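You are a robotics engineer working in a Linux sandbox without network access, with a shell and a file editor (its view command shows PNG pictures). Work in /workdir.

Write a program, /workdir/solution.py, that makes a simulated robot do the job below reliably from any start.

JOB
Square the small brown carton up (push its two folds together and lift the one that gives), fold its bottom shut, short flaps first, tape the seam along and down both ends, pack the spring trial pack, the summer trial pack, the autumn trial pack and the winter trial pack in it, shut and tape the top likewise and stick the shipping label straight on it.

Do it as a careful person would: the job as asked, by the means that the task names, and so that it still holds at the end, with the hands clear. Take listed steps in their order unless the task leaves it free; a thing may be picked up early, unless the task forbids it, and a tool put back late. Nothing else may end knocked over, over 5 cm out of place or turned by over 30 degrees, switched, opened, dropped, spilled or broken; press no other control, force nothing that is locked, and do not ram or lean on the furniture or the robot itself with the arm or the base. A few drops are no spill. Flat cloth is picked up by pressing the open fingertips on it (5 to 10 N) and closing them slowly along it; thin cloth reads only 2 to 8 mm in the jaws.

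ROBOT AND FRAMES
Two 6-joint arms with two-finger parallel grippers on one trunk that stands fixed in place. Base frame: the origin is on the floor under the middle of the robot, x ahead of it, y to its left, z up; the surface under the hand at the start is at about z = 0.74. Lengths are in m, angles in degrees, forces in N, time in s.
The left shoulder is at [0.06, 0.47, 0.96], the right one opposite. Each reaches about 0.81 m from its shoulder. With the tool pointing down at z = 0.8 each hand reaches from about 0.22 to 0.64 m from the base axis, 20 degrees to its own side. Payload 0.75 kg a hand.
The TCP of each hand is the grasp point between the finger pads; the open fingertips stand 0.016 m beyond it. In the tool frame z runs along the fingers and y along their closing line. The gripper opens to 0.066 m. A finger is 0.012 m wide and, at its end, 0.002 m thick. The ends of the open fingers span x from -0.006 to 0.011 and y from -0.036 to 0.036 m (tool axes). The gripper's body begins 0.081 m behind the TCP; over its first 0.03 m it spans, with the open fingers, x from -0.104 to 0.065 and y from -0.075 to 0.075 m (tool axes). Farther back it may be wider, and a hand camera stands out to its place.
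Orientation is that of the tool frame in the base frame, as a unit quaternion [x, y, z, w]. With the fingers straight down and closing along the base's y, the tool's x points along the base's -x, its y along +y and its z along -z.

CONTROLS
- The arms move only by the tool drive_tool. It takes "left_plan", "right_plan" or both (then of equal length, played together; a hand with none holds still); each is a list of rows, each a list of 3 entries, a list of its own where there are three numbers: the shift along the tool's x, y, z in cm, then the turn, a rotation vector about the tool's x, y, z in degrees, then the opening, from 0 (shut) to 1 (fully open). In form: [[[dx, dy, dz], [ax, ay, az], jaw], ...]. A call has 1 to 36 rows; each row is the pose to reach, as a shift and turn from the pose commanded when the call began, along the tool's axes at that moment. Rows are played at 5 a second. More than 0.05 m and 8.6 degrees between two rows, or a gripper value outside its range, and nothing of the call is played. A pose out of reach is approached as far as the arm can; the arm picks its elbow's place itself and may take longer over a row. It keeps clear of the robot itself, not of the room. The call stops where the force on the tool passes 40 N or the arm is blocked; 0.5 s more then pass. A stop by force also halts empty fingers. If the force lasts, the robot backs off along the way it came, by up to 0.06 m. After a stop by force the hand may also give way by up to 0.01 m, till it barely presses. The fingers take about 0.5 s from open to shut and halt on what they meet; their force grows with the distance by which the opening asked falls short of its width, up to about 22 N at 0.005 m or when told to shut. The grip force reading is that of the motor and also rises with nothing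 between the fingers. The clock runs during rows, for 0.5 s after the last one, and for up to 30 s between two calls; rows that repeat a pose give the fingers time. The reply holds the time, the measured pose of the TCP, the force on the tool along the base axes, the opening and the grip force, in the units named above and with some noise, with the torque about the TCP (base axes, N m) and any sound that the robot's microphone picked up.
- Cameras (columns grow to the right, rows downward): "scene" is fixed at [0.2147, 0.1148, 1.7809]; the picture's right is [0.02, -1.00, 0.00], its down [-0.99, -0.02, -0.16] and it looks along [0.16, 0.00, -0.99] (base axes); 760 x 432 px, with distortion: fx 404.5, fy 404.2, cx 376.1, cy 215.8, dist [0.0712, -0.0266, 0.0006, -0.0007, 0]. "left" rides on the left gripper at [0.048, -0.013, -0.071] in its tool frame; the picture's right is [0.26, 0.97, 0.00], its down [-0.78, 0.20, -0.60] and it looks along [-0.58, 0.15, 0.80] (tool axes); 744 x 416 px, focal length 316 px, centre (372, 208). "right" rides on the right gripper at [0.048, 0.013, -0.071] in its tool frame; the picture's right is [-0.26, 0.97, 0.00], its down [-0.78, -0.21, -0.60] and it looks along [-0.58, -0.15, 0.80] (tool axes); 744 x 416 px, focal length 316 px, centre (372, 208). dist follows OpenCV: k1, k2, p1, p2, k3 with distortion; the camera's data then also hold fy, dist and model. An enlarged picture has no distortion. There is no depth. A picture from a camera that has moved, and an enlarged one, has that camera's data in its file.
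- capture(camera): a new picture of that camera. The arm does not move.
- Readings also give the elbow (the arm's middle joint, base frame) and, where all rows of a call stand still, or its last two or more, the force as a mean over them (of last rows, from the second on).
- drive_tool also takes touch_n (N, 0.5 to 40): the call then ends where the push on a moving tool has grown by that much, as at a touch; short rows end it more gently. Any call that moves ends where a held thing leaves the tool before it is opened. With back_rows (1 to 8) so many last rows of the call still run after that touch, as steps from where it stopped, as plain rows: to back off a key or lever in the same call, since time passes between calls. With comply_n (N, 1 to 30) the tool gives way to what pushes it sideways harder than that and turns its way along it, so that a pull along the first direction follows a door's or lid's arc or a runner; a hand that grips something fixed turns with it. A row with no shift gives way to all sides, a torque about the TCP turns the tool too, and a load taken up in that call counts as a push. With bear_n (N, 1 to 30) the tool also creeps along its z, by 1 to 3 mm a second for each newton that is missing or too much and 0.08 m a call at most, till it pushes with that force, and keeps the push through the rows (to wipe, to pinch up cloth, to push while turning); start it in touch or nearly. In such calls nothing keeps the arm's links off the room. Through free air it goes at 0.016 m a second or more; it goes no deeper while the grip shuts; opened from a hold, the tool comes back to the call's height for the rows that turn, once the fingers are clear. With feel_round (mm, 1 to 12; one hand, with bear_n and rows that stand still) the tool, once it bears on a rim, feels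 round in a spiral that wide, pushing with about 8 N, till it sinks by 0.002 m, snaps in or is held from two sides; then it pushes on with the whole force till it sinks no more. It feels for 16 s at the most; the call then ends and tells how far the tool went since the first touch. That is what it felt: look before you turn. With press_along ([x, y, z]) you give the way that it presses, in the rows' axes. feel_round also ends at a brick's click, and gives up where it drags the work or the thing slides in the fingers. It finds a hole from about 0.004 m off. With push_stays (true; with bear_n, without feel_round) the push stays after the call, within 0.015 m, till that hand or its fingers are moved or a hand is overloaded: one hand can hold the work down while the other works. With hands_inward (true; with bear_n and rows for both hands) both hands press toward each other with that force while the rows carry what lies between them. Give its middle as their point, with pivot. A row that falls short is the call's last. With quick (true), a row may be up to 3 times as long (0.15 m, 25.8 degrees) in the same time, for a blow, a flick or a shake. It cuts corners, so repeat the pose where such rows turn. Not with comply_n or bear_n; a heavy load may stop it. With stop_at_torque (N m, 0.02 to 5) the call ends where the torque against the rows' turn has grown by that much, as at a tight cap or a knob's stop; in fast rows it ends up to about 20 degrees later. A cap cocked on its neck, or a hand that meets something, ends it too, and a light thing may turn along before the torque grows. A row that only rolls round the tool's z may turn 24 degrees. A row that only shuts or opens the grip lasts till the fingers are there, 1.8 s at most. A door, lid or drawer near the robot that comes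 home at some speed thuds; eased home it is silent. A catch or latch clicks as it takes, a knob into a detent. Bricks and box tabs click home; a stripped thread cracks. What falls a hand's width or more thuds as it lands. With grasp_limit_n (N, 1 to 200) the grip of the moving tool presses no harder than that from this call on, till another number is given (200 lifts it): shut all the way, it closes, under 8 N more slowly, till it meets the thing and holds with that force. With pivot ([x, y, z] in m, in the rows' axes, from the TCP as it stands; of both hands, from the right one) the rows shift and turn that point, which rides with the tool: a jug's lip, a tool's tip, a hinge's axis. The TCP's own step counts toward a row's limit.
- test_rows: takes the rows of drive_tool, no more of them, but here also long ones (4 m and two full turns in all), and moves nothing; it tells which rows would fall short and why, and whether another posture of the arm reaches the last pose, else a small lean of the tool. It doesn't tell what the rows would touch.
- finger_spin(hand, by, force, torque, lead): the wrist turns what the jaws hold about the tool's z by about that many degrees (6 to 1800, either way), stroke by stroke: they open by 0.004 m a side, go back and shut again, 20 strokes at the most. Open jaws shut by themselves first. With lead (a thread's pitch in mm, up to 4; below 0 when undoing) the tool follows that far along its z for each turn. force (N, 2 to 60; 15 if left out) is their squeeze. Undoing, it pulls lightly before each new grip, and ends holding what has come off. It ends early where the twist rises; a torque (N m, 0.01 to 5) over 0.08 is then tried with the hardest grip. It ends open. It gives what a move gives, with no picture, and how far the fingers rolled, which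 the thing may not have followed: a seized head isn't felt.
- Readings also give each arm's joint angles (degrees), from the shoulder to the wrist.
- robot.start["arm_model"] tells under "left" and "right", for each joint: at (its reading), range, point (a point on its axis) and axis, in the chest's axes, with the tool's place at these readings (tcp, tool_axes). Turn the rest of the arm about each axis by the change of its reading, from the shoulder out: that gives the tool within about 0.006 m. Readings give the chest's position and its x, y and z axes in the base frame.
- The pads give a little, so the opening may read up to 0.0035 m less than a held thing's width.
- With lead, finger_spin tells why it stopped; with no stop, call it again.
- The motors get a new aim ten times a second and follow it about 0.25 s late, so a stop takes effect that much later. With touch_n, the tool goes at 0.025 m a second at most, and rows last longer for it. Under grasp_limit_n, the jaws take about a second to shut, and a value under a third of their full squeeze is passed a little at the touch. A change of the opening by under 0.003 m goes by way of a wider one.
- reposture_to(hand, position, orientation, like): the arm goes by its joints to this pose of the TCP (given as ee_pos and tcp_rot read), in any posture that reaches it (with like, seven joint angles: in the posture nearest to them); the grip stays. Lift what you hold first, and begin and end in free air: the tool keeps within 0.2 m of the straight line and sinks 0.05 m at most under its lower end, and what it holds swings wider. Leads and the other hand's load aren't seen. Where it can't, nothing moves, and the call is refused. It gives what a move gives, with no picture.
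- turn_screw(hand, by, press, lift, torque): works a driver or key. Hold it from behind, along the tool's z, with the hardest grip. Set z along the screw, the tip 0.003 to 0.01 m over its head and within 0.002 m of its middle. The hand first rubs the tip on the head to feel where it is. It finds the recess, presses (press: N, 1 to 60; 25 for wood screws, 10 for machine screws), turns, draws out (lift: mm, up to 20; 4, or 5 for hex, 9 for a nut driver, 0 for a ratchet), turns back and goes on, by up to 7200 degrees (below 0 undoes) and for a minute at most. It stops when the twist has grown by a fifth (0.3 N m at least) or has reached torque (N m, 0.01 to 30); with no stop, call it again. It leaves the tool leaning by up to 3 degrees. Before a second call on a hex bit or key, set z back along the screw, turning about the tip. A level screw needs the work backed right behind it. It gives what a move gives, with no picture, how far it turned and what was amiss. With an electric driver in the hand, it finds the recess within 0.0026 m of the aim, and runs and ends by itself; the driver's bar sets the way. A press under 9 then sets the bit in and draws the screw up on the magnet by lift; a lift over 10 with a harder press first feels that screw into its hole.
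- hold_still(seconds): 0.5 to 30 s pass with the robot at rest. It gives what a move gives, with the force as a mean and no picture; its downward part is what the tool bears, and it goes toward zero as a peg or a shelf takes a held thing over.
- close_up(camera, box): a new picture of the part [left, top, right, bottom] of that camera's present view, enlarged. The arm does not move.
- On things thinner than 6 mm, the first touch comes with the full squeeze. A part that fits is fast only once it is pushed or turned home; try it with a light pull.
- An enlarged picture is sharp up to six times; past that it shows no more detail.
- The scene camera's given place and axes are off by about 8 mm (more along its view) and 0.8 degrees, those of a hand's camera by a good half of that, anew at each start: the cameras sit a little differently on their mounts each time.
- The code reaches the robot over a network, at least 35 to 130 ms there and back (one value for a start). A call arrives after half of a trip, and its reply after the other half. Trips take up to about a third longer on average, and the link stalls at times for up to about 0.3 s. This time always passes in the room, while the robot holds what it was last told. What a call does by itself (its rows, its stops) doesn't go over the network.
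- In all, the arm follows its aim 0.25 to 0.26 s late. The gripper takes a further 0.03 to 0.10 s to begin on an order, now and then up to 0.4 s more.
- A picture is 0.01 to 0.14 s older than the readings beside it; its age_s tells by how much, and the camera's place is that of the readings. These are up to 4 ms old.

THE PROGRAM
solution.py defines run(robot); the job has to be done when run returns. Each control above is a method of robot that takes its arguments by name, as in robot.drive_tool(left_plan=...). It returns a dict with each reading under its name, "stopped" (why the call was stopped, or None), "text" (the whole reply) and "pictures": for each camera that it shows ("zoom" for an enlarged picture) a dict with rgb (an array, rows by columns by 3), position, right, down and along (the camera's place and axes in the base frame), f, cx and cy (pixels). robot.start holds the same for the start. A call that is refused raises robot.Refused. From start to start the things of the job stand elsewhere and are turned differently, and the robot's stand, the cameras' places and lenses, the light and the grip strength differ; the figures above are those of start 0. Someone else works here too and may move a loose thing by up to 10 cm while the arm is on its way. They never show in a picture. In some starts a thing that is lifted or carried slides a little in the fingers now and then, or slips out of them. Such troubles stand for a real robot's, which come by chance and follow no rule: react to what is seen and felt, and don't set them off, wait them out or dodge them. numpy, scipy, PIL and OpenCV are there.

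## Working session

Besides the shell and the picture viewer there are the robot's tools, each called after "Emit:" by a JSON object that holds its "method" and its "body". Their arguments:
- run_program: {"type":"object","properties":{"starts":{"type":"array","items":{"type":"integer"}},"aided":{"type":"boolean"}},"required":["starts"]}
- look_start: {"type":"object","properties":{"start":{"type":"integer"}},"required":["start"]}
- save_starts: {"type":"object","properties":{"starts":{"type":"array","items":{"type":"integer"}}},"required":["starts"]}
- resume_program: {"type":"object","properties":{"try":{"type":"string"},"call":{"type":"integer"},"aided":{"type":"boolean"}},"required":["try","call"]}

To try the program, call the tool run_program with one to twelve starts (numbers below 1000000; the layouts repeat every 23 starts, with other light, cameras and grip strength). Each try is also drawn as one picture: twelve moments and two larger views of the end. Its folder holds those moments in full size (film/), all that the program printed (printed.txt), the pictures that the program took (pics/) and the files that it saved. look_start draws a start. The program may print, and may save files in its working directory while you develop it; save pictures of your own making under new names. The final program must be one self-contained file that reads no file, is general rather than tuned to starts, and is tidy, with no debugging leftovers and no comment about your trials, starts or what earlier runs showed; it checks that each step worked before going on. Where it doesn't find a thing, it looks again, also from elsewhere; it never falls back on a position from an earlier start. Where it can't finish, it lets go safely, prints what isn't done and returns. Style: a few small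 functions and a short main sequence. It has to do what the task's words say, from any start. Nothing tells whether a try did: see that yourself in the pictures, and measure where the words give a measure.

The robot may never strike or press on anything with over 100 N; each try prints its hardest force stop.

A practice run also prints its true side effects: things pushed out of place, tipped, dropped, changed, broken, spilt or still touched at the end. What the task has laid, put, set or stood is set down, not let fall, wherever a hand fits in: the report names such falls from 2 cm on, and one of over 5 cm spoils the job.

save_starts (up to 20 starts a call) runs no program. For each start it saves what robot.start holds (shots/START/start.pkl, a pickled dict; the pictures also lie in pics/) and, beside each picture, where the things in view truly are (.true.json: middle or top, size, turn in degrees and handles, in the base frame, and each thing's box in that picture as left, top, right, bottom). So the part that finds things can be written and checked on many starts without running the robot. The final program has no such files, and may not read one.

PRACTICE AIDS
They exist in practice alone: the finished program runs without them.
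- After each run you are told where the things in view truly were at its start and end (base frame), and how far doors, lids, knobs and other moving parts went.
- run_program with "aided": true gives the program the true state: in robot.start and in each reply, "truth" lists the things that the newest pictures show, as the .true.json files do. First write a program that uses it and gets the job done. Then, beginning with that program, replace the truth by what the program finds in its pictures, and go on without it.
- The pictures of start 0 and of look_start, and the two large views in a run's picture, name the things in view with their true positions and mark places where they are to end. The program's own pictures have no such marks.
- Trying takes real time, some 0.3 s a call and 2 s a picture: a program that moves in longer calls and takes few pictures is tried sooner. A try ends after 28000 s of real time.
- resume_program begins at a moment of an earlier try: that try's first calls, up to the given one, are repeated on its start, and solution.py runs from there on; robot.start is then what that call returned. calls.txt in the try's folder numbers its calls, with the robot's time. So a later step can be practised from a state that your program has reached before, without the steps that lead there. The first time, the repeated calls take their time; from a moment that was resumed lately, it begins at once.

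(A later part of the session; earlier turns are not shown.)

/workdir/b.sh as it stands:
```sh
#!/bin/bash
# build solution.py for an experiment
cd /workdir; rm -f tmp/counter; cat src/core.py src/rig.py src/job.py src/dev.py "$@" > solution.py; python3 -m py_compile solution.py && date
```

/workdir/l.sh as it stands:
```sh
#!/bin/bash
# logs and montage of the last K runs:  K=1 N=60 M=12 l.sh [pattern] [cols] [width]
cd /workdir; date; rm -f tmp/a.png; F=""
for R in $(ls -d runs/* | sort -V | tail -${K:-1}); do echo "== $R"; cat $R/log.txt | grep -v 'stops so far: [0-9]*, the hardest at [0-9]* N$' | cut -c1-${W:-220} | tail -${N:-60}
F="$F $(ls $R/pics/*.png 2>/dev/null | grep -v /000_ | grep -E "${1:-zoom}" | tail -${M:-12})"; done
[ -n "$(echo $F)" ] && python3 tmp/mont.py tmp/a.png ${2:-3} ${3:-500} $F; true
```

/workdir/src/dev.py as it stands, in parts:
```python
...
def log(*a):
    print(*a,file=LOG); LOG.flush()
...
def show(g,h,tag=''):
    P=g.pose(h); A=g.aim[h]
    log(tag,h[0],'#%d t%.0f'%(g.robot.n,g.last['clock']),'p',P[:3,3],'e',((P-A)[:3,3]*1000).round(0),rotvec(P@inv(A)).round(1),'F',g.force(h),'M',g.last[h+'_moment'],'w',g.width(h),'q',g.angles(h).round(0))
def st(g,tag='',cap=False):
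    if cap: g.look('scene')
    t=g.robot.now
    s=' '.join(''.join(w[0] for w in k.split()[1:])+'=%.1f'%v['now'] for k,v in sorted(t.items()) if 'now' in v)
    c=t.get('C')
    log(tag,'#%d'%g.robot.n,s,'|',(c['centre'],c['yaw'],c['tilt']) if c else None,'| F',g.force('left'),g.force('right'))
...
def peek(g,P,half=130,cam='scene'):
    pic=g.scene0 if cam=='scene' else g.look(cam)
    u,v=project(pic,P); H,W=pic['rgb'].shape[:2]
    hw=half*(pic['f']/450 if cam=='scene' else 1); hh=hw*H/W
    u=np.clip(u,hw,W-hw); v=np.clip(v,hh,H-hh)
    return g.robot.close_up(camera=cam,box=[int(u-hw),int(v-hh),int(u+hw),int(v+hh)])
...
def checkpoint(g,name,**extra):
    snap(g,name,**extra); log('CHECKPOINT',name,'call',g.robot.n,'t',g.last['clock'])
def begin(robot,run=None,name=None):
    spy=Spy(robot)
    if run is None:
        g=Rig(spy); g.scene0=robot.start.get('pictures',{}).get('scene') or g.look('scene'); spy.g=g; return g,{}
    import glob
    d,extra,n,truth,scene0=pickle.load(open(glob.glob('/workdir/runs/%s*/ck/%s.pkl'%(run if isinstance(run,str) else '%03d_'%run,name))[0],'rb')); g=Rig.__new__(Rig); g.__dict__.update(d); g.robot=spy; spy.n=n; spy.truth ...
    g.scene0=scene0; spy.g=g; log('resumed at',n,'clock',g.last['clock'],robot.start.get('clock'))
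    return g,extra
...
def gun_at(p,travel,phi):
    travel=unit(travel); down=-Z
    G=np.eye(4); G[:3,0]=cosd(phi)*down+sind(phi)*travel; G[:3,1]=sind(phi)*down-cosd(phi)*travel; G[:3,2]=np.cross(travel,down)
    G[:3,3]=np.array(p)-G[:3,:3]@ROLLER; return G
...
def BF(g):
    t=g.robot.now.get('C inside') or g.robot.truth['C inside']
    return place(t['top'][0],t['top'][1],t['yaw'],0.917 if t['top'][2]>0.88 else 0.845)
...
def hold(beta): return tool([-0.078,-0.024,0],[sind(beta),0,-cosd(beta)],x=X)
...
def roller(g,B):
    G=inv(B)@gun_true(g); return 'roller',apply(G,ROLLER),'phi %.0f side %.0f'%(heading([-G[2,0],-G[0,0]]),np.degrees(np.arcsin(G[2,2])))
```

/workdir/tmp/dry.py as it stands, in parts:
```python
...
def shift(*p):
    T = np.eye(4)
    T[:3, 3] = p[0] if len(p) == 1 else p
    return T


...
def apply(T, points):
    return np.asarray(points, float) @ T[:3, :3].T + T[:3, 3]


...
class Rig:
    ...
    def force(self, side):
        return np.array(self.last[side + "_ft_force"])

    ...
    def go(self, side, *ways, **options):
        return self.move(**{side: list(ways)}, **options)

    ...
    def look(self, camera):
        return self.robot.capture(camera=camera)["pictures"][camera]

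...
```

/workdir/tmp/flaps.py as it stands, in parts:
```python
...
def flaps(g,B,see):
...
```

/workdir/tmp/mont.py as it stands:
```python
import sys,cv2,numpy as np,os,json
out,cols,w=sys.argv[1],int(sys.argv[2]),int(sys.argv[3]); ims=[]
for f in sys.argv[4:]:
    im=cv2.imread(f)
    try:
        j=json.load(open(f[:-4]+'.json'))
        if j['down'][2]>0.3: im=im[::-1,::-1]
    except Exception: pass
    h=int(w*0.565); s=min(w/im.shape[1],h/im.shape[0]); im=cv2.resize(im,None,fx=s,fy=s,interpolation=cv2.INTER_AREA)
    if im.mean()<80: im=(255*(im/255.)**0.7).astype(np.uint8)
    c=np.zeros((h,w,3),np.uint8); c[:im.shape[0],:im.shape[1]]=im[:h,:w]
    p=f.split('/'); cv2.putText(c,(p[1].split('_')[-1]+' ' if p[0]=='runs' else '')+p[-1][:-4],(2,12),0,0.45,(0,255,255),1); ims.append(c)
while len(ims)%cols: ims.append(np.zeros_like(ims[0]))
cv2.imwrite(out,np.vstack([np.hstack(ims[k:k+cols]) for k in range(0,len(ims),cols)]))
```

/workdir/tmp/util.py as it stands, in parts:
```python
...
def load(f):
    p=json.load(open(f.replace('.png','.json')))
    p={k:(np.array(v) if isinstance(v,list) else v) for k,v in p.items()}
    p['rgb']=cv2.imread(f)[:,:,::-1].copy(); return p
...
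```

Emit:
{"method": "resume_program", "body": {"try": "035_start11", "call": 114, "aided": true}}

```text
start 11: the program ran to its end; ended at 219 s after 32 calls; force stops 0; side effects: trial carton back bottom is still touched; trial carton front bottom is still touched; tc gun is still touched; picture: runs/037_start11/film.png
truly, at the start (base frame, m): small brown carton middle [0.387, -0.12, 0.742], turned -88.0 degrees; spring trial pack middle [0.31, 0.357, 0.76], turned -109.0 degrees; small brown carton inside top [0.343, -0.122, 0.818], turned -88.0 degrees; summer trial pack middle [0.29, 0.193, 0.76], turned 73.0 degrees; autumn trial pack middle [0.442, 0.344, 0.76], turned 149.0 degrees; winter trial pack middle [0.438, 0.142, 0.76], turned 128.0 degrees; shipping label middle [0.575, 0.172, 0.815], turned -97.0 degrees; small brown carton left wall middle [0.386, -0.085, 0.748], turned to 2.0 degrees (shut 90.0, open 0.0); small brown carton left bottom flap middle [0.301, -0.088, 0.748], turned to 0.0 degrees (shut 90.0, open 0.0); small brown carton front bottom flap middle [0.298, -0.123, 0.742], turned to 0.0 degrees (shut 90.0, open 0.0); small brown carton left top flap middle [0.471, -0.083, 0.748], turned to 0.0 degrees (shut 90.0, open 0.0); small brown carton front top flap middle [0.476, -0.118, 0.742], turned to 0.0 degrees (shut 90.0, open 0.0); small brown carton back wall middle [0.392, -0.27, 0.751], turned to 178.0 degrees (shut 90.0, open 0.0); small brown carton back bottom flap middle [0.303, -0.273, 0.751], turned to 0.0 degrees (shut 90.0, open 0.0); small brown carton back top flap middle [0.48, -0.267, 0.751], turned to 0.0 degrees (shut 90.0, open 0.0); label feeder middle [0.601, 0.168, 0.777], turned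 -97.0 degrees
truly, at the end (base frame, m): small brown carton middle [0.238, 0.009, 0.866], turned -84.0 degrees; spring trial pack middle [0.31, 0.357, 0.76], turned -109.0 degrees; small brown carton inside top [0.314, 0.018, 0.911], turned -84.0 degrees; summer trial pack middle [0.571, 0.409, 0.76], turned 91.0 degrees; autumn trial pack middle [0.442, 0.344, 0.76], turned 149.0 degrees; winter trial pack middle [0.495, 0.117, 0.76], turned 107.0 degrees; shipping label middle [0.575, 0.172, 0.815], turned -97.0 degrees; small brown carton back bottom flap middle [0.353, 0.025, 0.917], turned to 90.1 degrees (shut 90.0, open 0.0); small brown carton left bottom flap middle [0.307, 0.093, 0.913], turned to 90.0 degrees (shut 90.0, open 0.0); red tape gun middle [0.347, -0.152, 1.146], turned -84.0 degrees; small brown carton front bottom flap middle [0.276, 0.014, 0.917], turned to 90.3 degrees (shut 90.0, open 0.0); small brown carton back wall middle [0.391, 0.03, 0.866], turned to 88.7 degrees (shut 90.0, open 0.0); small brown carton right bottom flap middle [0.321, -0.054, 0.913], turned to 90.0 degrees (shut 90.0, open 0.0); small brown carton right wall middle [0.326, -0.092, 0.866], turned to 91.3 degrees (shut 90.0, open 0.0); small brown carton front top flap middle [0.238, 0.009, 0.778], turned to 0.4 degrees (shut 90.0, open 0.0); small brown carton right top flap middle [0.326, -0.092, 0.782], turned to -0.0 degrees (shut 90.0, open 0.0)
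truly, parts that move: small brown carton left wall turns from 90 (shut) to 0 (open) degrees: 2 at the start, 2 to 2 on the way, 2 at the end; small brown carton left bottom flap turns from 90 (shut) to 0 (open) degrees: 0 at the start, 0 to 90 on the way, 90 at the end; small brown carton front bottom flap turns from 90 (shut) to 0 (open) degrees: 0 at the start, 0 to 90.3 on the way, 90.3 at the end; small brown carton left top flap turns from 90 (shut) to 0 (open) degrees: 0 at the start, 0 to 0 on the way, 0 at the end; small brown carton front top flap turns from 90 (shut) to 0 (open) degrees: 0 at the start, 0 to 1.8 on the way, 0.4 at the end; small brown carton back wall turns from 90 (shut) to 0 (open) degrees: 178 at the start, 88.7 to 178 on the way, 88.7 at the end; small brown carton back bottom flap turns from 90 (shut) to 0 (open) degrees: 0 at the start, 0 to 90.1 on the way, 90.1 at the end; small brown carton back top flap turns from 90 (shut) to 0 (open) degrees: 0 at the start, 0 to 0 on the way, 0 at the end
```

```bash
cd /workdir; M=7 ./l.sh 'zoom' 3 520
```

```text
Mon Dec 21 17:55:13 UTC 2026
== runs/037_start11
resumed at 114 clock 193.8 194.1
H [[ 0.9998 -0.0186  0.0018  0.0055]
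 [ 0.0186  0.9997  0.0187  0.006 ]
 [-0.0022 -0.0186  0.9998 -0.0062]
 [ 0.      0.      0.      1.    ]]
above #122 bbf=87.3 bw=89.0 fbf=90.3 ftf=0.4 lbf=90.0 rbf=90.0 rtf=-0.0 rw=91.0 | ([0.238, 0.009, 0.866], -84.0, 90) | F [ 1.6 -2.2 22.5] [-0.2  0.7 -2.3]
     r #122 t200 p [ 0.3333 -0.1247  1.1325] e [-9.  5. -1.] [0.7 0.2 0.3] F [-0.2  0.7 -2.3] M [0.06, 0.18, -0.08] w 0.0219 q [ 69.   1.  86. -42.  76.  66.]
     roller [0.0955 0.005  0.0337] phi -5 side -1 ['red tape gun']
CHECKPOINT above call 122 t 200.5
down #126 bbf=87.4 bw=89.0 fbf=90.3 ftf=0.4 lbf=90.0 rbf=90.0 rtf=-0.0 rw=91.0 | ([0.238, 0.009, 0.866], -84.0, 90) | F [ 0.8 -3.9 22.5] [ 0.4  1.1 -2.1]
     r #126 t204 p [ 0.3348 -0.1251  1.0984] e [-8.  5.  0.] [0.7 0.1 0.2] F [ 0.4  1.1 -2.1] M [0.05, 0.15, -0.08] w 0.0219 q [ 69.   1.  92. -43.  71.  71.]
     roller [ 0.0977  0.0069 -0.0006] phi -6 side -1 ['red tape gun']
rolled #130 bbf=87.5 bw=88.9 fbf=90.3 ftf=0.4 lbf=90.0 rbf=90.0 rtf=-0.0 rw=91.1 | ([0.238, 0.009, 0.866], -84.0, 90) | F [ 0.6 -1.2 22.7] [-1.6 -8.1 -5.8]
     r #130 t206 p [ 0.3395 -0.1005  1.0939] e [-0. -6. -4.] [-2.2  0.   0.7] F [-1.6 -8.1 -5.8] M [-0.55, 0.02, 0.11] w 0.0218 q [ 70.   7.  86. -44.  74.  69.]
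     roller [ 0.0879  0.0113 -0.0061] phi -10 side -1 ['red tape gun']
harder #134 bbf=87.6 bw=88.9 fbf=90.3 ftf=0.4 lbf=90.0 rbf=90.0 rtf=-0.0 rw=91.1 | ([0.238, 0.009, 0.866], -84.0, 90) | F [ 0.2 -2.1 21.3] [ 0.8 -2.5 -1.9]
     r #134 t208 p [ 0.3396 -0.0994  1.0785] e [-0. -4.  1.] [-2.1 -0.3  0.8] F [ 0.8 -2.5 -1.9] M [-0.68, 0.03, -0.06] w 0.0219 q [ 70.   8.  88. -45.  72.  71.]
     roller [ 0.0871  0.0138 -0.0211] phi -10 side -1 ['red tape gun']
rolled #138 bbf=88.0 bw=88.9 fbf=90.3 ftf=0.4 lbf=90.0 rbf=90.0 rtf=-0.0 rw=91.1 | ([0.238, 0.009, 0.866], -84.0, 90) | F [ 0.  -0.3 23.5] [ -1.4 -15.7  -4.2]
     r #138 t211 p [ 0.3476 -0.0701  1.0726] e [ 11. -15.  -5.] [-4.9 -0.4  0.9] F [ -1.4 -15.7  -4.2] M [-1.29, -0.14, 0.09] w 0.024 q [ 70.  15.  80. -45.  75.  69.]
     roller [ 0.0869  0.0219 -0.0262] phi -20 side -0 ['red tape gun']
CHECKPOINT laid call 138 t 210.8
raised #142 bbf=90.1 bw=88.7 fbf=90.3 ftf=0.4 lbf=90.0 rbf=90.0 rtf=-0.0 rw=91.3 | ([0.238, 0.009, 0.866], -84.0, 90) | F [ 1.2 -2.1 21.6] [-1.8 -6.4 -6.9]
     r #142 t215 p [ 0.3278 -0.0511  1.1607] e [-8.  3. -2.] [ 0.4 -0.2  0.2] F [-1.8 -6.4 -6.9] M [0.23, -0.09, 0.07] w 0.0219 q [ 73.  17.  60. -43.  87.  62.]
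     roller [0.022  0.003  0.0597] phi -5 side -1 ['red tape gun']
back #146 bbf=90.1 bw=88.7 fbf=90.3 ftf=0.4 lbf=90.0 rbf=90.0 rtf=-0.0 rw=91.3 | ([0.238, 0.009, 0.866], -84.0, 90) | F [-0.1 -2.5 21.5] [ 1.4  5.4 -0.9]
     r #146 t218 p [ 0.3351 -0.1259  1.1843] e [-8.  8. -9.] [-0.4  0.3  0.2] F [ 1.4  5.4 -0.9] M [-0.01, 0.05, -0.1] w 0.0219 q [ 69.   3.  73. -41.  85.  59.]
     roller [0.0987 0.0018 0.0824] phi -6 side 0 ['red tape gun']
```

View /workdir/tmp/a.png

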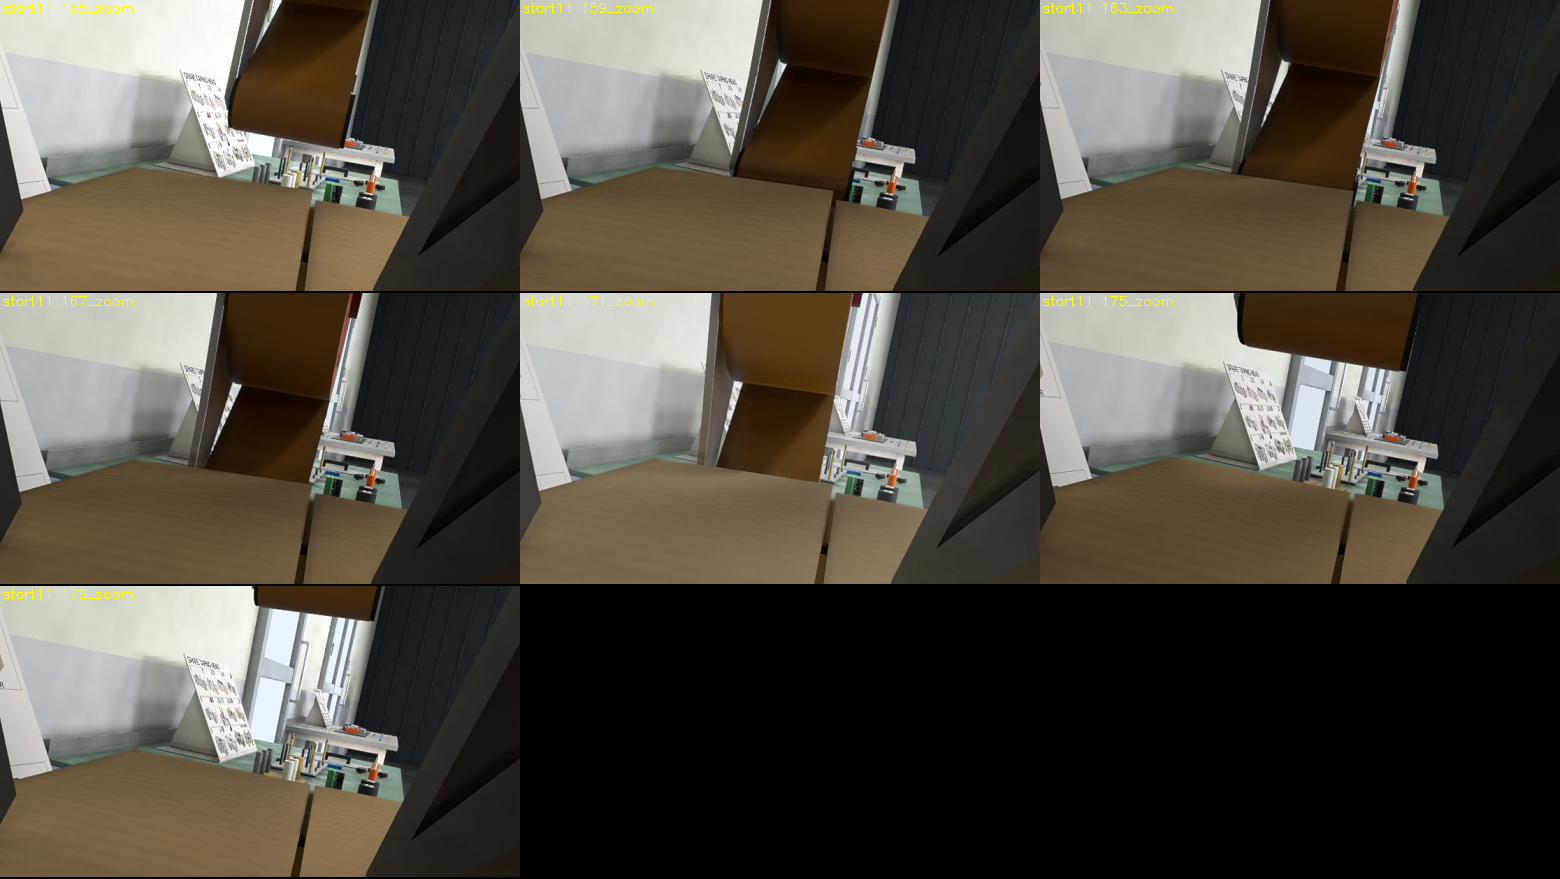

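```bash
cd /workdir; cat > tmp/e1.py <<'E'
def run(robot):
    g,x=begin(robot,'037','above'); g.look('scene'); B=BF(g); H=x['H']; D=x['D']
    def see(tag):
        peek(g,apply(B,[0.07,0,0.01]),170,'left'); st(g,tag,True); show(g,'right','    '); log('    ',*roller(g,B),[k for k in g.robot.now if 'tape' in k])
    tr=-B[:3,0]
    def P(u,z,phi): return gun_at(apply(B,[u,0,z]),tr,phi)@H
    g.go('right',D@P(0.095,0.03,0),D@P(0.095,0.0,0),None,None,None,step=0.005); see('down')
    g.go('right',D@P(0.06,0.0,0),step=0.005); see('rolled')
    g.go('right',D@P(0.06,-0.02,0),None,None,step=0.005); see('harder')
    g.go('right',D@P(0.02,-0.02,0),step=0.005); see('rolled')
    checkpoint(g,'laid',B=B,D=D,H=H)
    g.go('right',D@P(0.02,0.06,0),step=0.006); see('raised')
    g.go('right',D@P(0.10,0.09,0),step=0.006); see('back')
    g.go('right',D@P(0.25,0.09,0),step=0.02); peek(g,apply(B,[0.06,0,0]),90)
E
./b.sh tmp/e1.py
```

```text
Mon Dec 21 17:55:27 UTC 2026
```

Emit:
{"method": "resume_program", "body": {"try": "037_start11", "call": 122, "aided": true}}

```text
start 11: the program ran to its end; ended at 221 s after 27 calls; force stops 0; side effects: trial carton back bottom is still touched; trial carton front bottom is still touched; tc gun is still touched; picture: runs/038_start11/film.png
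truly, at the start (base frame, m): small brown carton middle [0.387, -0.12, 0.742], turned -88.0 degrees; spring trial pack middle [0.31, 0.357, 0.76], turned -109.0 degrees; small brown carton inside top [0.343, -0.122, 0.818], turned -88.0 degrees; summer trial pack middle [0.29, 0.193, 0.76], turned 73.0 degrees; autumn trial pack middle [0.442, 0.344, 0.76], turned 149.0 degrees; winter trial pack middle [0.438, 0.142, 0.76], turned 128.0 degrees; shipping label middle [0.575, 0.172, 0.815], turned -97.0 degrees; small brown carton left wall middle [0.386, -0.085, 0.748], turned to 2.0 degrees (shut 90.0, open 0.0); small brown carton left bottom flap middle [0.301, -0.088, 0.748], turned to 0.0 degrees (shut 90.0, open 0.0); small brown carton front bottom flap middle [0.298, -0.123, 0.742], turned to 0.0 degrees (shut 90.0, open 0.0); small brown carton left top flap middle [0.471, -0.083, 0.748], turned to 0.0 degrees (shut 90.0, open 0.0); small brown carton front top flap middle [0.476, -0.118, 0.742], turned to 0.0 degrees (shut 90.0, open 0.0); small brown carton back wall middle [0.392, -0.27, 0.751], turned to 178.0 degrees (shut 90.0, open 0.0); small brown carton back bottom flap middle [0.303, -0.273, 0.751], turned to 0.0 degrees (shut 90.0, open 0.0); small brown carton back top flap middle [0.48, -0.267, 0.751], turned to 0.0 degrees (shut 90.0, open 0.0); label feeder middle [0.601, 0.168, 0.777], turned -97.0 degrees
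truly, at the end (base frame, m): small brown carton middle [0.238, 0.009, 0.866], turned -84.0 degrees; spring trial pack middle [0.31, 0.357, 0.76], turned -109.0 degrees; small brown carton inside top [0.314, 0.018, 0.911], turned -84.0 degrees; summer trial pack middle [0.571, 0.409, 0.76], turned 91.0 degrees; autumn trial pack middle [0.442, 0.344, 0.76], turned 149.0 degrees; winter trial pack middle [0.495, 0.117, 0.76], turned 107.0 degrees; shipping label middle [0.575, 0.172, 0.815], turned -97.0 degrees; small brown carton back bottom flap middle [0.353, 0.025, 0.917], turned to 90.3 degrees (shut 90.0, open 0.0); small brown carton left bottom flap middle [0.307, 0.092, 0.913], turned to 90.0 degrees (shut 90.0, open 0.0); red tape gun middle [0.347, -0.281, 1.148], turned 151.0 degrees; small brown carton front bottom flap middle [0.276, 0.014, 0.917], turned to 90.3 degrees (shut 90.0, open 0.0); small brown carton back wall middle [0.391, 0.029, 0.866], turned to 88.9 degrees (shut 90.0, open 0.0); small brown carton left wall middle [0.302, 0.13, 0.866], turned to 91.1 degrees (shut 90.0, open 0.0); small brown carton right bottom flap middle [0.321, -0.054, 0.913], turned to 90.0 degrees (shut 90.0, open 0.0); small brown carton right wall middle [0.326, -0.092, 0.866], turned to 91.1 degrees (shut 90.0, open 0.0); small brown carton front top flap middle [0.238, 0.009, 0.778], turned to 0.4 degrees (shut 90.0, open 0.0)
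truly, parts that move: small brown carton left wall turns from 90 (shut) to 0 (open) degrees: 2 at the start, 2 to 91.1 on the way, 91.1 at the end; small brown carton left bottom flap turns from 90 (shut) to 0 (open) degrees: 0 at the start, 0 to 90 on the way, 90 at the end; small brown carton front bottom flap turns from 90 (shut) to 0 (open) degrees: 0 at the start, 0 to 90.3 on the way, 90.3 at the end; small brown carton left top flap turns from 90 (shut) to 0 (open) degrees: 0 at the start, 0 to 0 on the way, 0 at the end; small brown carton front top flap turns from 90 (shut) to 0 (open) degrees: 0 at the start, 0 to 1.8 on the way, 0.4 at the end; small brown carton back wall turns from 90 (shut) to 0 (open) degrees: 178 at the start, 88.9 to 178 on the way, 88.9 at the end; small brown carton back bottom flap turns from 90 (shut) to 0 (open) degrees: 0 at the start, 0 to 90.3 on the way, 90.3 at the end; small brown carton back top flap turns from 90 (shut) to 0 (open) degrees: 0 at the start, 0 to 0 on the way, 0 at the end
```

```bash
cd /workdir; M=7 ./l.sh 'zoom' 3 520 | grep -v bbf
```

```text
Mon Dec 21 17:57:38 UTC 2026
== runs/038_start11
resumed at 122 clock 200.5 200.7
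  #124 drive_tool:  | heard: rip
     r #127 t204 p [ 0.3215 -0.1068  1.1087] e [-6.  4.  8.] [ 1.3 -1.3  0.1] F [0.4 1.8 7.1] M [0.12, 0.21, -0.07] w 0.0219 q [ 71.   1.  92. -44.  69.  75.]
     roller [0.0936 0.0104 0.0128] phi 1 side -1 ['red tape gun']
  #128 drive_tool:  | heard: rip
     r #131 t207 p [ 0.3195 -0.0756  1.1087] e [-4.  0.  8.] [ 1.4 -1.3 -0.1] F [-1.  -4.   2.7] M [0.26, 0.02, 0.08] w 0.0219 q [ 73.   6.  84. -44.  72.  76.]
     roller [0.0625 0.0119 0.0128] phi 1 side -2 ['red tape gun']
  #132 drive_tool:  | heard: rip
     r #135 t209 p [ 0.3223 -0.0732  1.1038] e [-1.  3. 23.] [ 3.9 -2.4 -1.2] F [-1.4 -0.2 15.4] M [0.46, 0.09, -0.12] w 0.0219 q [ 73.   6.  86. -45.  69.  80.]
     roller [0.0458 0.014  0.0129] phi 6 side -1 ['red tape gun']
  #136 drive_tool:  | heard: rip
     r #139 t211 p [ 0.3212 -0.0364  1.1027] e [ 2. -0. 23.] [ 4.3 -2.5 -1.5] F [-0.3 -4.8 11.2] M [0.66, -0.06, 0.08] w 0.0219 q [ 74.  13.  77. -46.  72.  80.]
     roller [0.0073 0.0149 0.0117] phi 6 side -0 ['red tape gun']
CHECKPOINT laid call 139 t 211.1
  #140 drive_tool:  | heard: rip
     r #143 t215 p [ 0.3116 -0.0323  1.1589] e [-8.  3. -1.] [ 0.3 -0.3  0.2] F [-0.2 -6.7 -6.9] M [0.17, -0.06, 0.07] w 0.0217 q [ 75.  17.  60. -42.  84.  67.]
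     roller [ 0.0181 -0.      0.063 ] phi 1 side 1 ['red tape gun']
  #144 drive_tool:  | heard: snap
     r #147 t218 p [ 0.319  -0.1066  1.1826] e [-8.  8. -9.] [-0.6  0.2  0.1] F [ 0.5  5.7 -0.5] M [-0.01, 0.04, -0.06] w 0.0217 q [ 71.   3.  74. -40.  82.  63.]
     roller [ 0.0962 -0.0026  0.085 ] phi -0 side 2 ['red tape gun']
```

View /workdir/tmp/a.png

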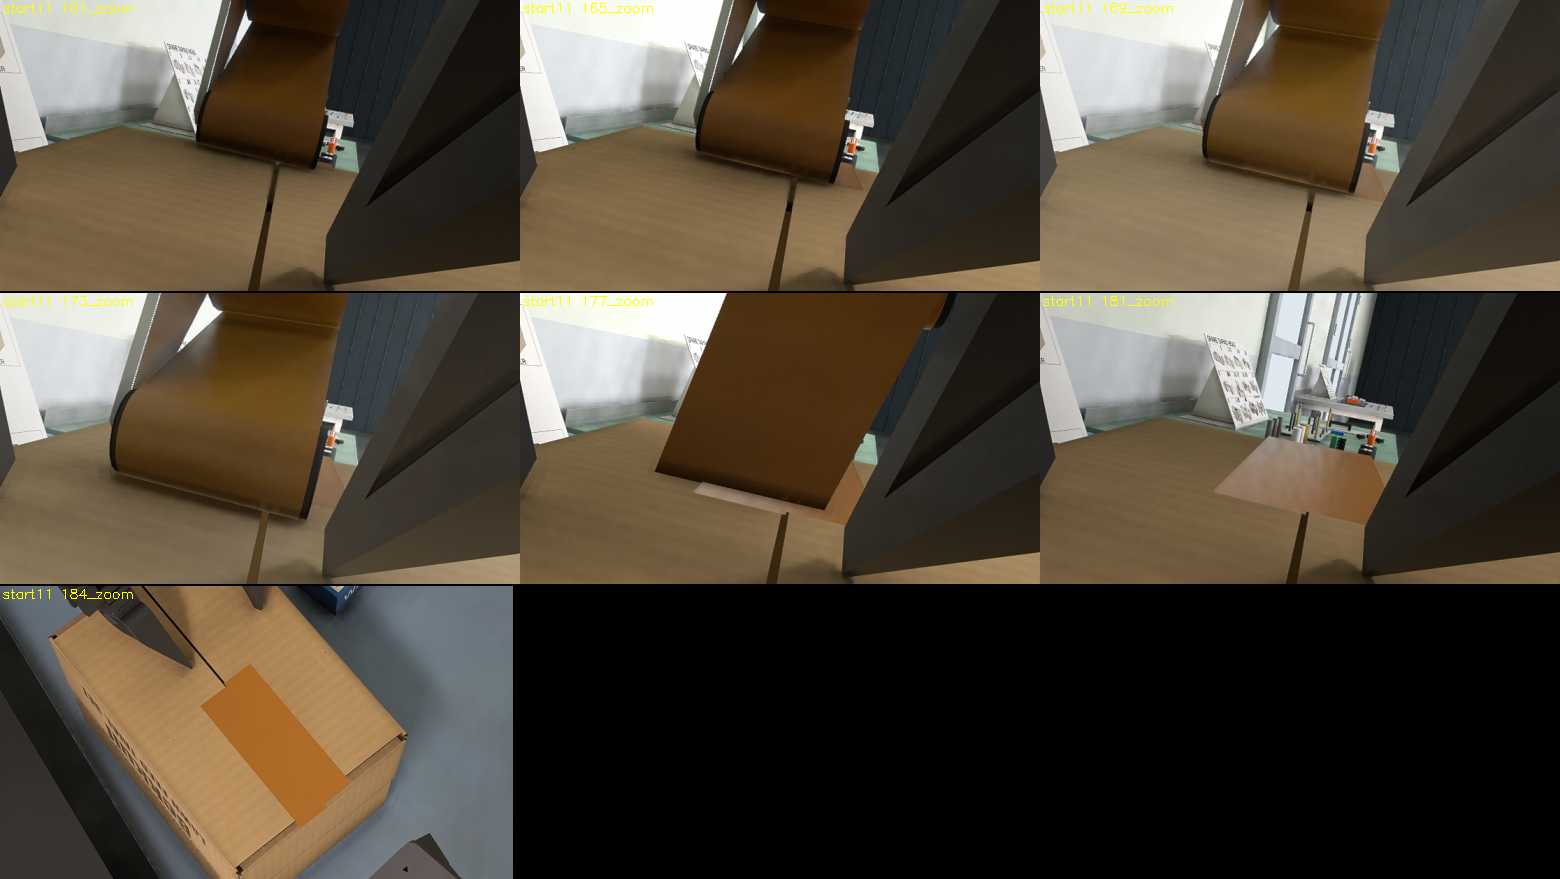

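```bash
cd /workdir
cat > tmp/e1.py <<'E'
def run(robot):
    g,_=begin(robot,'038','148'); x=pickle.load(open('/workdir/runs/038_start11/ck/laid.pkl','rb'))[1]
    g.look('scene'); B=BF(g); H=x['H']; D=shift(-0.004,0,0)@x['D']
    def see(tag):
        g.look('scene'); log(tag,'#%d'%g.robot.n,*roller(g,B),'F',g.force('right'),g.robot.truth['C inside']['top'])
    tr=-B[:3,0]
    def P(u,z,phi): return gun_at(apply(B,[u,0,z]),tr,phi)@H
    for phi in (0,25,50):
        g.go('right',D@P(0.16,0.0,phi),D@P(0.15,-0.045,phi),step=0.02); see('near %d'%phi)
        g.go('right',D@P(0.11,-0.045,phi),None,step=0.005); see('touch')
        g.go('right',D@P(0.09,-0.045,phi),None,step=0.005); see('press')
        g.go('right',D@P(0.095,-0.005,phi),None,step=0.005); see('up')
        g.go('right',D@P(0.22,0.06,phi),step=0.015); peek(g,apply(B,[0.1,0,-0.02]),70)
E
./b.sh tmp/e1.py
```

```text
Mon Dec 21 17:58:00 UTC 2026
```

Emit:
{"method": "resume_program", "body": {"try": "038_start11", "call": 148, "aided": true}}

```text
start 11: the program ran to its end; ended at 258 s after 31 calls; force stops 0; side effects: trial carton back bottom is still touched; trial carton front bottom is still touched; tc gun is still touched; picture: runs/039_start11/film.png
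truly, at the start (base frame, m): small brown carton middle [0.387, -0.12, 0.742], turned -88.0 degrees; spring trial pack middle [0.31, 0.357, 0.76], turned -109.0 degrees; small brown carton inside top [0.343, -0.122, 0.818], turned -88.0 degrees; summer trial pack middle [0.29, 0.193, 0.76], turned 73.0 degrees; autumn trial pack middle [0.442, 0.344, 0.76], turned 149.0 degrees; winter trial pack middle [0.438, 0.142, 0.76], turned 128.0 degrees; shipping label middle [0.575, 0.172, 0.815], turned -97.0 degrees; small brown carton left wall middle [0.386, -0.085, 0.748], turned to 2.0 degrees (shut 90.0, open 0.0); small brown carton left bottom flap middle [0.301, -0.088, 0.748], turned to 0.0 degrees (shut 90.0, open 0.0); small brown carton front bottom flap middle [0.298, -0.123, 0.742], turned to 0.0 degrees (shut 90.0, open 0.0); small brown carton left top flap middle [0.471, -0.083, 0.748], turned to 0.0 degrees (shut 90.0, open 0.0); small brown carton front top flap middle [0.476, -0.118, 0.742], turned to 0.0 degrees (shut 90.0, open 0.0); small brown carton back wall middle [0.392, -0.27, 0.751], turned to 178.0 degrees (shut 90.0, open 0.0); small brown carton back bottom flap middle [0.303, -0.273, 0.751], turned to 0.0 degrees (shut 90.0, open 0.0); small brown carton back top flap middle [0.48, -0.267, 0.751], turned to 0.0 degrees (shut 90.0, open 0.0); label feeder middle [0.601, 0.168, 0.777], turned -97.0 degrees
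truly, at the end (base frame, m): small brown carton middle [0.24, 0.01, 0.866], turned -84.0 degrees; spring trial pack middle [0.31, 0.357, 0.76], turned -109.0 degrees; small brown carton inside top [0.316, 0.019, 0.911], turned -84.0 degrees; summer trial pack middle [0.571, 0.409, 0.76], turned 91.0 degrees; autumn trial pack middle [0.442, 0.344, 0.76], turned 149.0 degrees; winter trial pack middle [0.495, 0.117, 0.76], turned 107.0 degrees; shipping label middle [0.575, 0.172, 0.815], turned -97.0 degrees; small brown carton back bottom flap middle [0.354, 0.026, 0.917], turned to 90.3 degrees (shut 90.0, open 0.0); small brown carton left bottom flap middle [0.309, 0.094, 0.913], turned to 90.0 degrees (shut 90.0, open 0.0); red tape gun middle [0.345, -0.335, 1.02], turned 101.0 degrees; small brown carton front bottom flap middle [0.278, 0.015, 0.917], turned to 90.3 degrees (shut 90.0, open 0.0); small brown carton back wall middle [0.392, 0.03, 0.866], turned to 88.9 degrees (shut 90.0, open 0.0); small brown carton right bottom flap middle [0.323, -0.053, 0.913], turned to 90.0 degrees (shut 90.0, open 0.0); small brown carton right wall middle [0.328, -0.091, 0.866], turned to 91.1 degrees (shut 90.0, open 0.0); small brown carton front top flap middle [0.239, 0.01, 0.778], turned to -0.8 degrees (shut 90.0, open 0.0); small brown carton right top flap middle [0.328, -0.091, 0.781], turned to -0.0 degrees (shut 90.0, open 0.0)
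truly, parts that move: small brown carton left wall turns from 90 (shut) to 0 (open) degrees: 2 at the start, 2 to 2 on the way, 2 at the end; small brown carton left bottom flap turns from 90 (shut) to 0 (open) degrees: 0 at the start, 0 to 90 on the way, 90 at the end; small brown carton front bottom flap turns from 90 (shut) to 0 (open) degrees: 0 at the start, 0 to 90.3 on the way, 90.3 at the end; small brown carton left top flap turns from 90 (shut) to 0 (open) degrees: 0 at the start, 0 to 0 on the way, 0 at the end; small brown carton front top flap turns from 90 (shut) to 0 (open) degrees: 0 at the start, -0.8 to 0.4 on the way, -0.8 at the end; small brown carton back wall turns from 90 (shut) to 0 (open) degrees: 178 at the start, 88.9 to 178 on the way, 88.9 at the end; small brown carton back bottom flap turns from 90 (shut) to 0 (open) degrees: 0 at the start, 0 to 90.3 on the way, 90.3 at the end; small brown carton back top flap turns from 90 (shut) to 0 (open) degrees: 0 at the start, 0 to 0 on the way, 0 at the end
```

```bash
cd /workdir; M=4 ./l.sh 'zoom' 2 600 | grep -v bbf
```

```text
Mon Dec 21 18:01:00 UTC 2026
== runs/039_start11
resumed at 148 clock 220.9 220.9
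near 0 #151 roller [ 0.1473 -0.     -0.0345] phi 2 side 1 F [ 0.  -0.3 -2.1] [0.314, 0.018, 0.911]
touch #153 roller [ 0.1243 -0.0004 -0.0457] phi -2 side 1 F [-1.4 -6.3 -6. ] [0.314, 0.018, 0.911]
  #154 drive_tool:  | heard: rip
press #155 roller [ 0.1246  0.0052 -0.0483] phi -7 side 1 F [-0.4 -8.2 -5.3] [0.314, 0.018, 0.911]
up #157 roller [ 0.1245  0.0003 -0.0195] phi -8 side 2 F [ 1.6 -3.5 -7.3] [0.314, 0.018, 0.911]
  #158 drive_tool:  | heard: snap
near 25 #161 roller [ 0.159  -0.0026 -0.0461] phi 23 side 2 F [-0.2 -0.2 -1.7] [0.314, 0.018, 0.911]
touch #163 roller [ 0.1235  0.001  -0.0516] phi 22 side 0 F [-0.3 -4.1 -5.5] [0.314, 0.018, 0.911]
press #165 roller [ 0.1224  0.0045 -0.059 ] phi 19 side 0 F [-0.1 -8.  -4.2] [0.315, 0.018, 0.911]
  #166 drive_tool:  | heard: rip
up #167 roller [ 0.1243 -0.0011 -0.0306] phi 18 side 1 F [ 2.2 -2.1 -7.1] [0.315, 0.018, 0.911]
  #168 drive_tool:  | heard: snap
near 50 #171 roller [ 0.1426 -0.0081 -0.0368] phi 50 side 1 F [-0.6 -0.2 -2.1] [0.315, 0.018, 0.911]
  #172 drive_tool:  | heard: rip
touch #173 roller [ 0.1227  0.0002 -0.0513] phi 47 side 1 F [ -2.3 -12.   -3.6] [0.315, 0.018, 0.911]
press #175 roller [ 0.1224  0.0115 -0.0676] phi 41 side -1 F [ -1.6 -14.7  -2.7] [0.316, 0.019, 0.911]
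up #177 roller [ 0.1221 -0.0018 -0.0436] phi 39 side 0 F [ 3.6 -8.4 -8.5] [0.316, 0.019, 0.911]
  #178 drive_tool:  | heard: rip, snap
```

View /workdir/tmp/a.png

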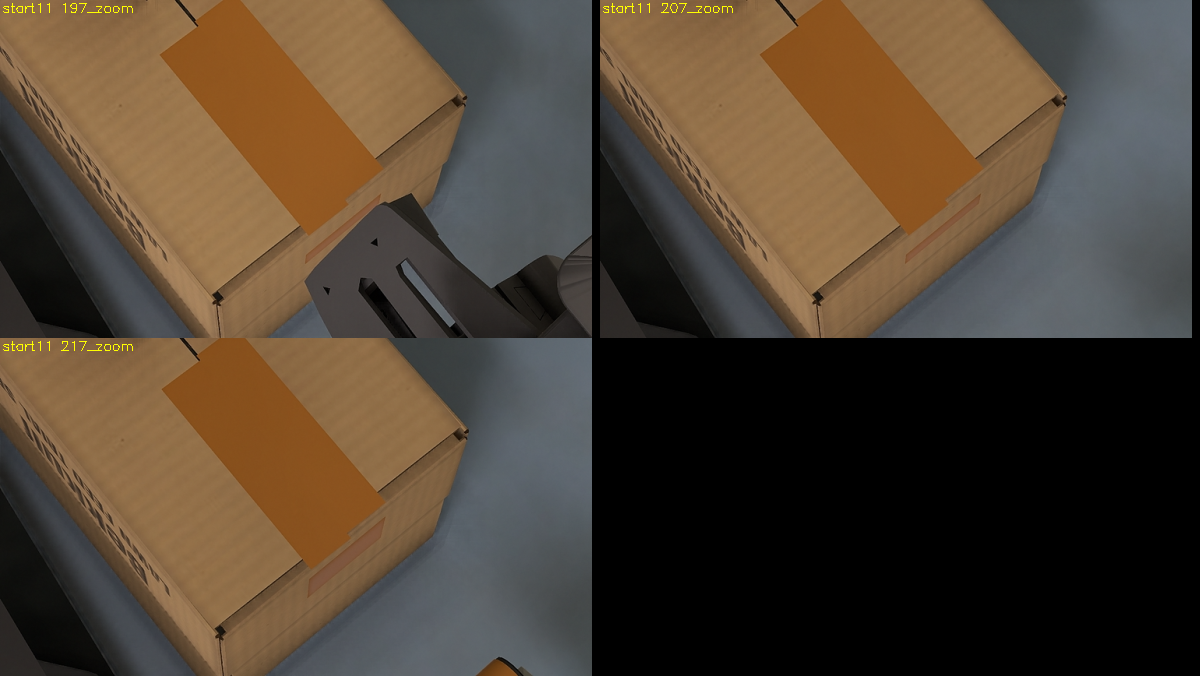

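```bash
cd /workdir
python3 - <<'E'
import pickle,glob,numpy as np
from scipy.spatial.transform import Rotation as R
np.set_printoptions(precision=3,suppress=True,linewidth=200)
for f in sorted(glob.glob('shots/*/start.pkl'),key=lambda s:int(s.split('/')[1])):
    s=pickle.load(open(f,'rb')); o=f.split('/')[1]
    for h in ('left','right'):
        p=s['pictures'].get(h)
        if p is None: o+=' none'; continue
        Q=R.from_quat(s[h+'_tcp_rot']).as_matrix()
        o+=' | %s al%s'%(Q.T@(np.array(p['position'])-s[h+'_ee_pos']),(Q.T@p['along']).round(2))
        if h=='left': o+=' dn%s f%.0f %s %s'%((Q.T@p['down']).round(1),p['f'],p['rgb'].shape[:2],'D' if 'dist' in p else '')
    p=s['pictures']['scene']; print(o,'| S',np.array(p['position']).round(2),'f%.0f'%p['f'],p['rgb'].shape[:2])
E
```

```text
0 | [ 0.047 -0.013 -0.071] al[-0.58  0.15  0.8 ] dn[-0.8  0.2 -0.6] f316 (416, 744)  | [ 0.048  0.012 -0.072] al[-0.58 -0.15  0.8 ] | S [0.21 0.11 1.78] f404 (432, 760)
1 | [ 0.048 -0.013 -0.071] al[-0.58  0.15  0.8 ] dn[-0.8  0.2 -0.6] f316 (416, 744)  | [ 0.048  0.012 -0.072] al[-0.58 -0.15  0.8 ] | S [ 0.31 -0.04  1.84] f555 (432, 760)
2 | [ 0.047 -0.013 -0.071] al[-0.58  0.15  0.8 ] dn[-0.8  0.2 -0.6] f316 (416, 744)  | [ 0.047  0.013 -0.072] al[-0.58 -0.15  0.8 ] | S [0.16 0.17 1.82] f389 (432, 760)
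3 | [ 0.047 -0.012 -0.071] al[-0.58  0.15  0.8 ] dn[-0.8  0.2 -0.6] f316 (416, 744)  | [ 0.047  0.013 -0.072] al[-0.58 -0.15  0.8 ] | S [ 0.04 -0.18  2.14] f569 (432, 760)
4 | [ 0.049 -0.013 -0.071] al[-0.58  0.15  0.8 ] dn[-0.8  0.2 -0.6] f316 (416, 744)  | [ 0.049  0.012 -0.072] al[-0.58 -0.15  0.8 ] | S [ 0.26 -0.7   1.41] f416 (432, 760)
5 | [ 0.048 -0.012 -0.071] al[-0.58  0.15  0.8 ] dn[-0.8  0.2 -0.6] f316 (416, 744)  | [ 0.048  0.014 -0.072] al[-0.58 -0.15  0.8 ] | S [ 0.18 -0.06  1.78] f413 (432, 760)
6 | [ 0.047 -0.012 -0.071] al[-0.58  0.15  0.8 ] dn[-0.8  0.2 -0.6] f316 (416, 744)  | [ 0.047  0.013 -0.072] al[-0.58 -0.15  0.8 ] | S [0.12 0.06 1.81] f467 (432, 760)
7 | [ 0.049 -0.012 -0.071] al[-0.58  0.15  0.8 ] dn[-0.8  0.2 -0.6] f316 (416, 744)  | [ 0.049  0.014 -0.072] al[-0.58 -0.15  0.8 ] | S [ 0.17 -0.1   1.79] f540 (432, 760)
8 | [ 0.049 -0.012 -0.071] al[-0.58  0.15  0.8 ] dn[-0.8  0.2 -0.6] f316 (416, 744)  | [ 0.049  0.014 -0.072] al[-0.58 -0.15  0.8 ] | S [ 0.19 -0.24  1.79] f382 (432, 760)
9 | [ 0.045 -0.011 -0.067] al[-0.58  0.15  0.8 ] dn[-0.8  0.2 -0.6] f316 (416, 744)  | [ 0.048  0.014 -0.072] al[-0.58 -0.15  0.8 ] | S [0.15 0.11 1.78] f397 (432, 760)
10 | [ 0.048 -0.014 -0.071] al[-0.58  0.15  0.8 ] dn[-0.8  0.2 -0.6] f316 (416, 744)  | [ 0.049  0.012 -0.072] al[-0.58 -0.15  0.8 ] | S [ 0.15 -0.72  1.38] f449 (432, 760)
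11 | [ 0.049 -0.013 -0.071] al[-0.58  0.15  0.8 ] dn[-0.8  0.2 -0.6] f316 (416, 744)  | [ 0.049  0.014 -0.072] al[-0.58 -0.15  0.8 ] | S [ 0.18 -0.27  1.77] f446 (432, 760)
12 | [ 0.048 -0.013 -0.071] al[-0.58  0.15  0.8 ] dn[-0.8  0.2 -0.6] f316 (416, 744)  | [ 0.048  0.012 -0.072] al[-0.58 -0.15  0.8 ] | S [-0.07  0.13  2.09] f569 (432, 760)
13 | [ 0.048 -0.012 -0.071] al[-0.58  0.15  0.8 ] dn[-0.8  0.2 -0.6] f316 (416, 744)  | [ 0.047  0.014 -0.072] al[-0.58 -0.15  0.8 ] | S [0.05 0.3  2.16] f569 (432, 760)
14 | [ 0.048 -0.013 -0.071] al[-0.58  0.15  0.8 ] dn[-0.8  0.2 -0.6] f316 (416, 744)  | [ 0.048  0.011 -0.072] al[-0.58 -0.15  0.8 ] | S [ 0.26 -0.07  1.83] f506 (432, 760)
15 | [ 0.048 -0.013 -0.071] al[-0.58  0.15  0.8 ] dn[-0.8  0.2 -0.6] f316 (416, 744)  | [ 0.049  0.011 -0.072] al[-0.58 -0.15  0.8 ] | S [ 0.19 -0.1   1.84] f559 (432, 760)
16 | [ 0.048 -0.013 -0.071] al[-0.58  0.15  0.8 ] dn[-0.8  0.2 -0.6] f316 (416, 744)  | [ 0.048  0.012 -0.072] al[-0.58 -0.15  0.8 ] | S [0.16 0.01 1.77] f409 (432, 760)
17 | [ 0.048 -0.013 -0.071] al[-0.58  0.15  0.8 ] dn[-0.8  0.2 -0.6] f316 (416, 744)  | [ 0.048  0.012 -0.072] al[-0.58 -0.15  0.8 ] | S [0.09 0.35 2.1 ] f569 (432, 760)
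18 | [ 0.051 -0.013 -0.068] al[-0.58  0.15  0.8 ] dn[-0.8  0.2 -0.6] f316 (416, 744)  | [ 0.047  0.014 -0.072] al[-0.57 -0.15  0.8 ] | S [ 0.2  -0.25  1.8 ] f515 (432, 760)
19 | [ 0.048 -0.014 -0.071] al[-0.58  0.15  0.8 ] dn[-0.8  0.2 -0.6] f316 (416, 744)  | [ 0.048  0.012 -0.072] al[-0.58 -0.15  0.8 ] | S [ 0.26 -0.11  1.75] f461 (432, 760)
20 | [ 0.048 -0.012 -0.071] al[-0.58  0.15  0.8 ] dn[-0.8  0.2 -0.6] f316 (416, 744)  | [ 0.048  0.014 -0.072] al[-0.58 -0.15  0.8 ] | S [ 0.18 -0.02  1.81] f553 (432, 760)
21 | [ 0.048 -0.012 -0.071] al[-0.58  0.15  0.8 ] dn[-0.8  0.2 -0.6] f316 (416, 744)  | [ 0.048  0.014 -0.072] al[-0.58 -0.15  0.8 ] | S [0.12 0.1  1.76] f456 (432, 760)
22 | [ 0.047 -0.013 -0.071] al[-0.58  0.15  0.8 ] dn[-0.8  0.2 -0.6] f316 (416, 744)  | [ 0.047  0.012 -0.072] al[-0.58 -0.15  0.8 ] | S [0.34 0.03 1.83] f405 (432, 760)
23 | [ 0.047 -0.013 -0.071] al[-0.58  0.15  0.8 ] dn[-0.8  0.2 -0.6] f316 (416, 744)  | [ 0.047  0.012 -0.071] al[-0.58 -0.15  0.8 ] | S [0.23 0.08 1.78] f420 (432, 760)
24 | [ 0.048 -0.013 -0.071] al[-0.58  0.15  0.8 ] dn[-0.8  0.2 -0.6] f316 (416, 744)  | [ 0.049  0.013 -0.072] al[-0.57 -0.15  0.8 ] | S [ 0.4  -0.65  1.59] f442 (432, 760)
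27 | [ 0.048 -0.012 -0.071] al[-0.58  0.15  0.8 ] dn[-0.8  0.2 -0.6] f316 (416, 744)  | [ 0.049  0.014 -0.072] al[-0.58 -0.15  0.8 ] | S [ 0.31 -0.19  1.78] f420 (432, 760)
33 | [ 0.048 -0.012 -0.071] al[-0.58  0.15  0.8 ] dn[-0.8  0.2 -0.6] f316 (416, 744)  | [ 0.047  0.014 -0.072] al[-0.58 -0.15  0.8 ] | S [0.   0.13 1.76] f442 (432, 760)
36 | [ 0.048 -0.012 -0.071] al[-0.58  0.15  0.8 ] dn[-0.8  0.2 -0.6] f316 (416, 744)  | [ 0.048  0.014 -0.072] al[-0.58 -0.15  0.8 ] | S [ 0.11 -0.21  2.18] f569 (432, 760)
46 | [ 0.049 -0.013 -0.071] al[-0.58  0.15  0.8 ] dn[-0.8  0.2 -0.6] f316 (416, 744)  | [ 0.049  0.011 -0.072] al[-0.58 -0.15  0.8 ] | S [0.06 0.15 2.1 ] f569 (432, 760)
```

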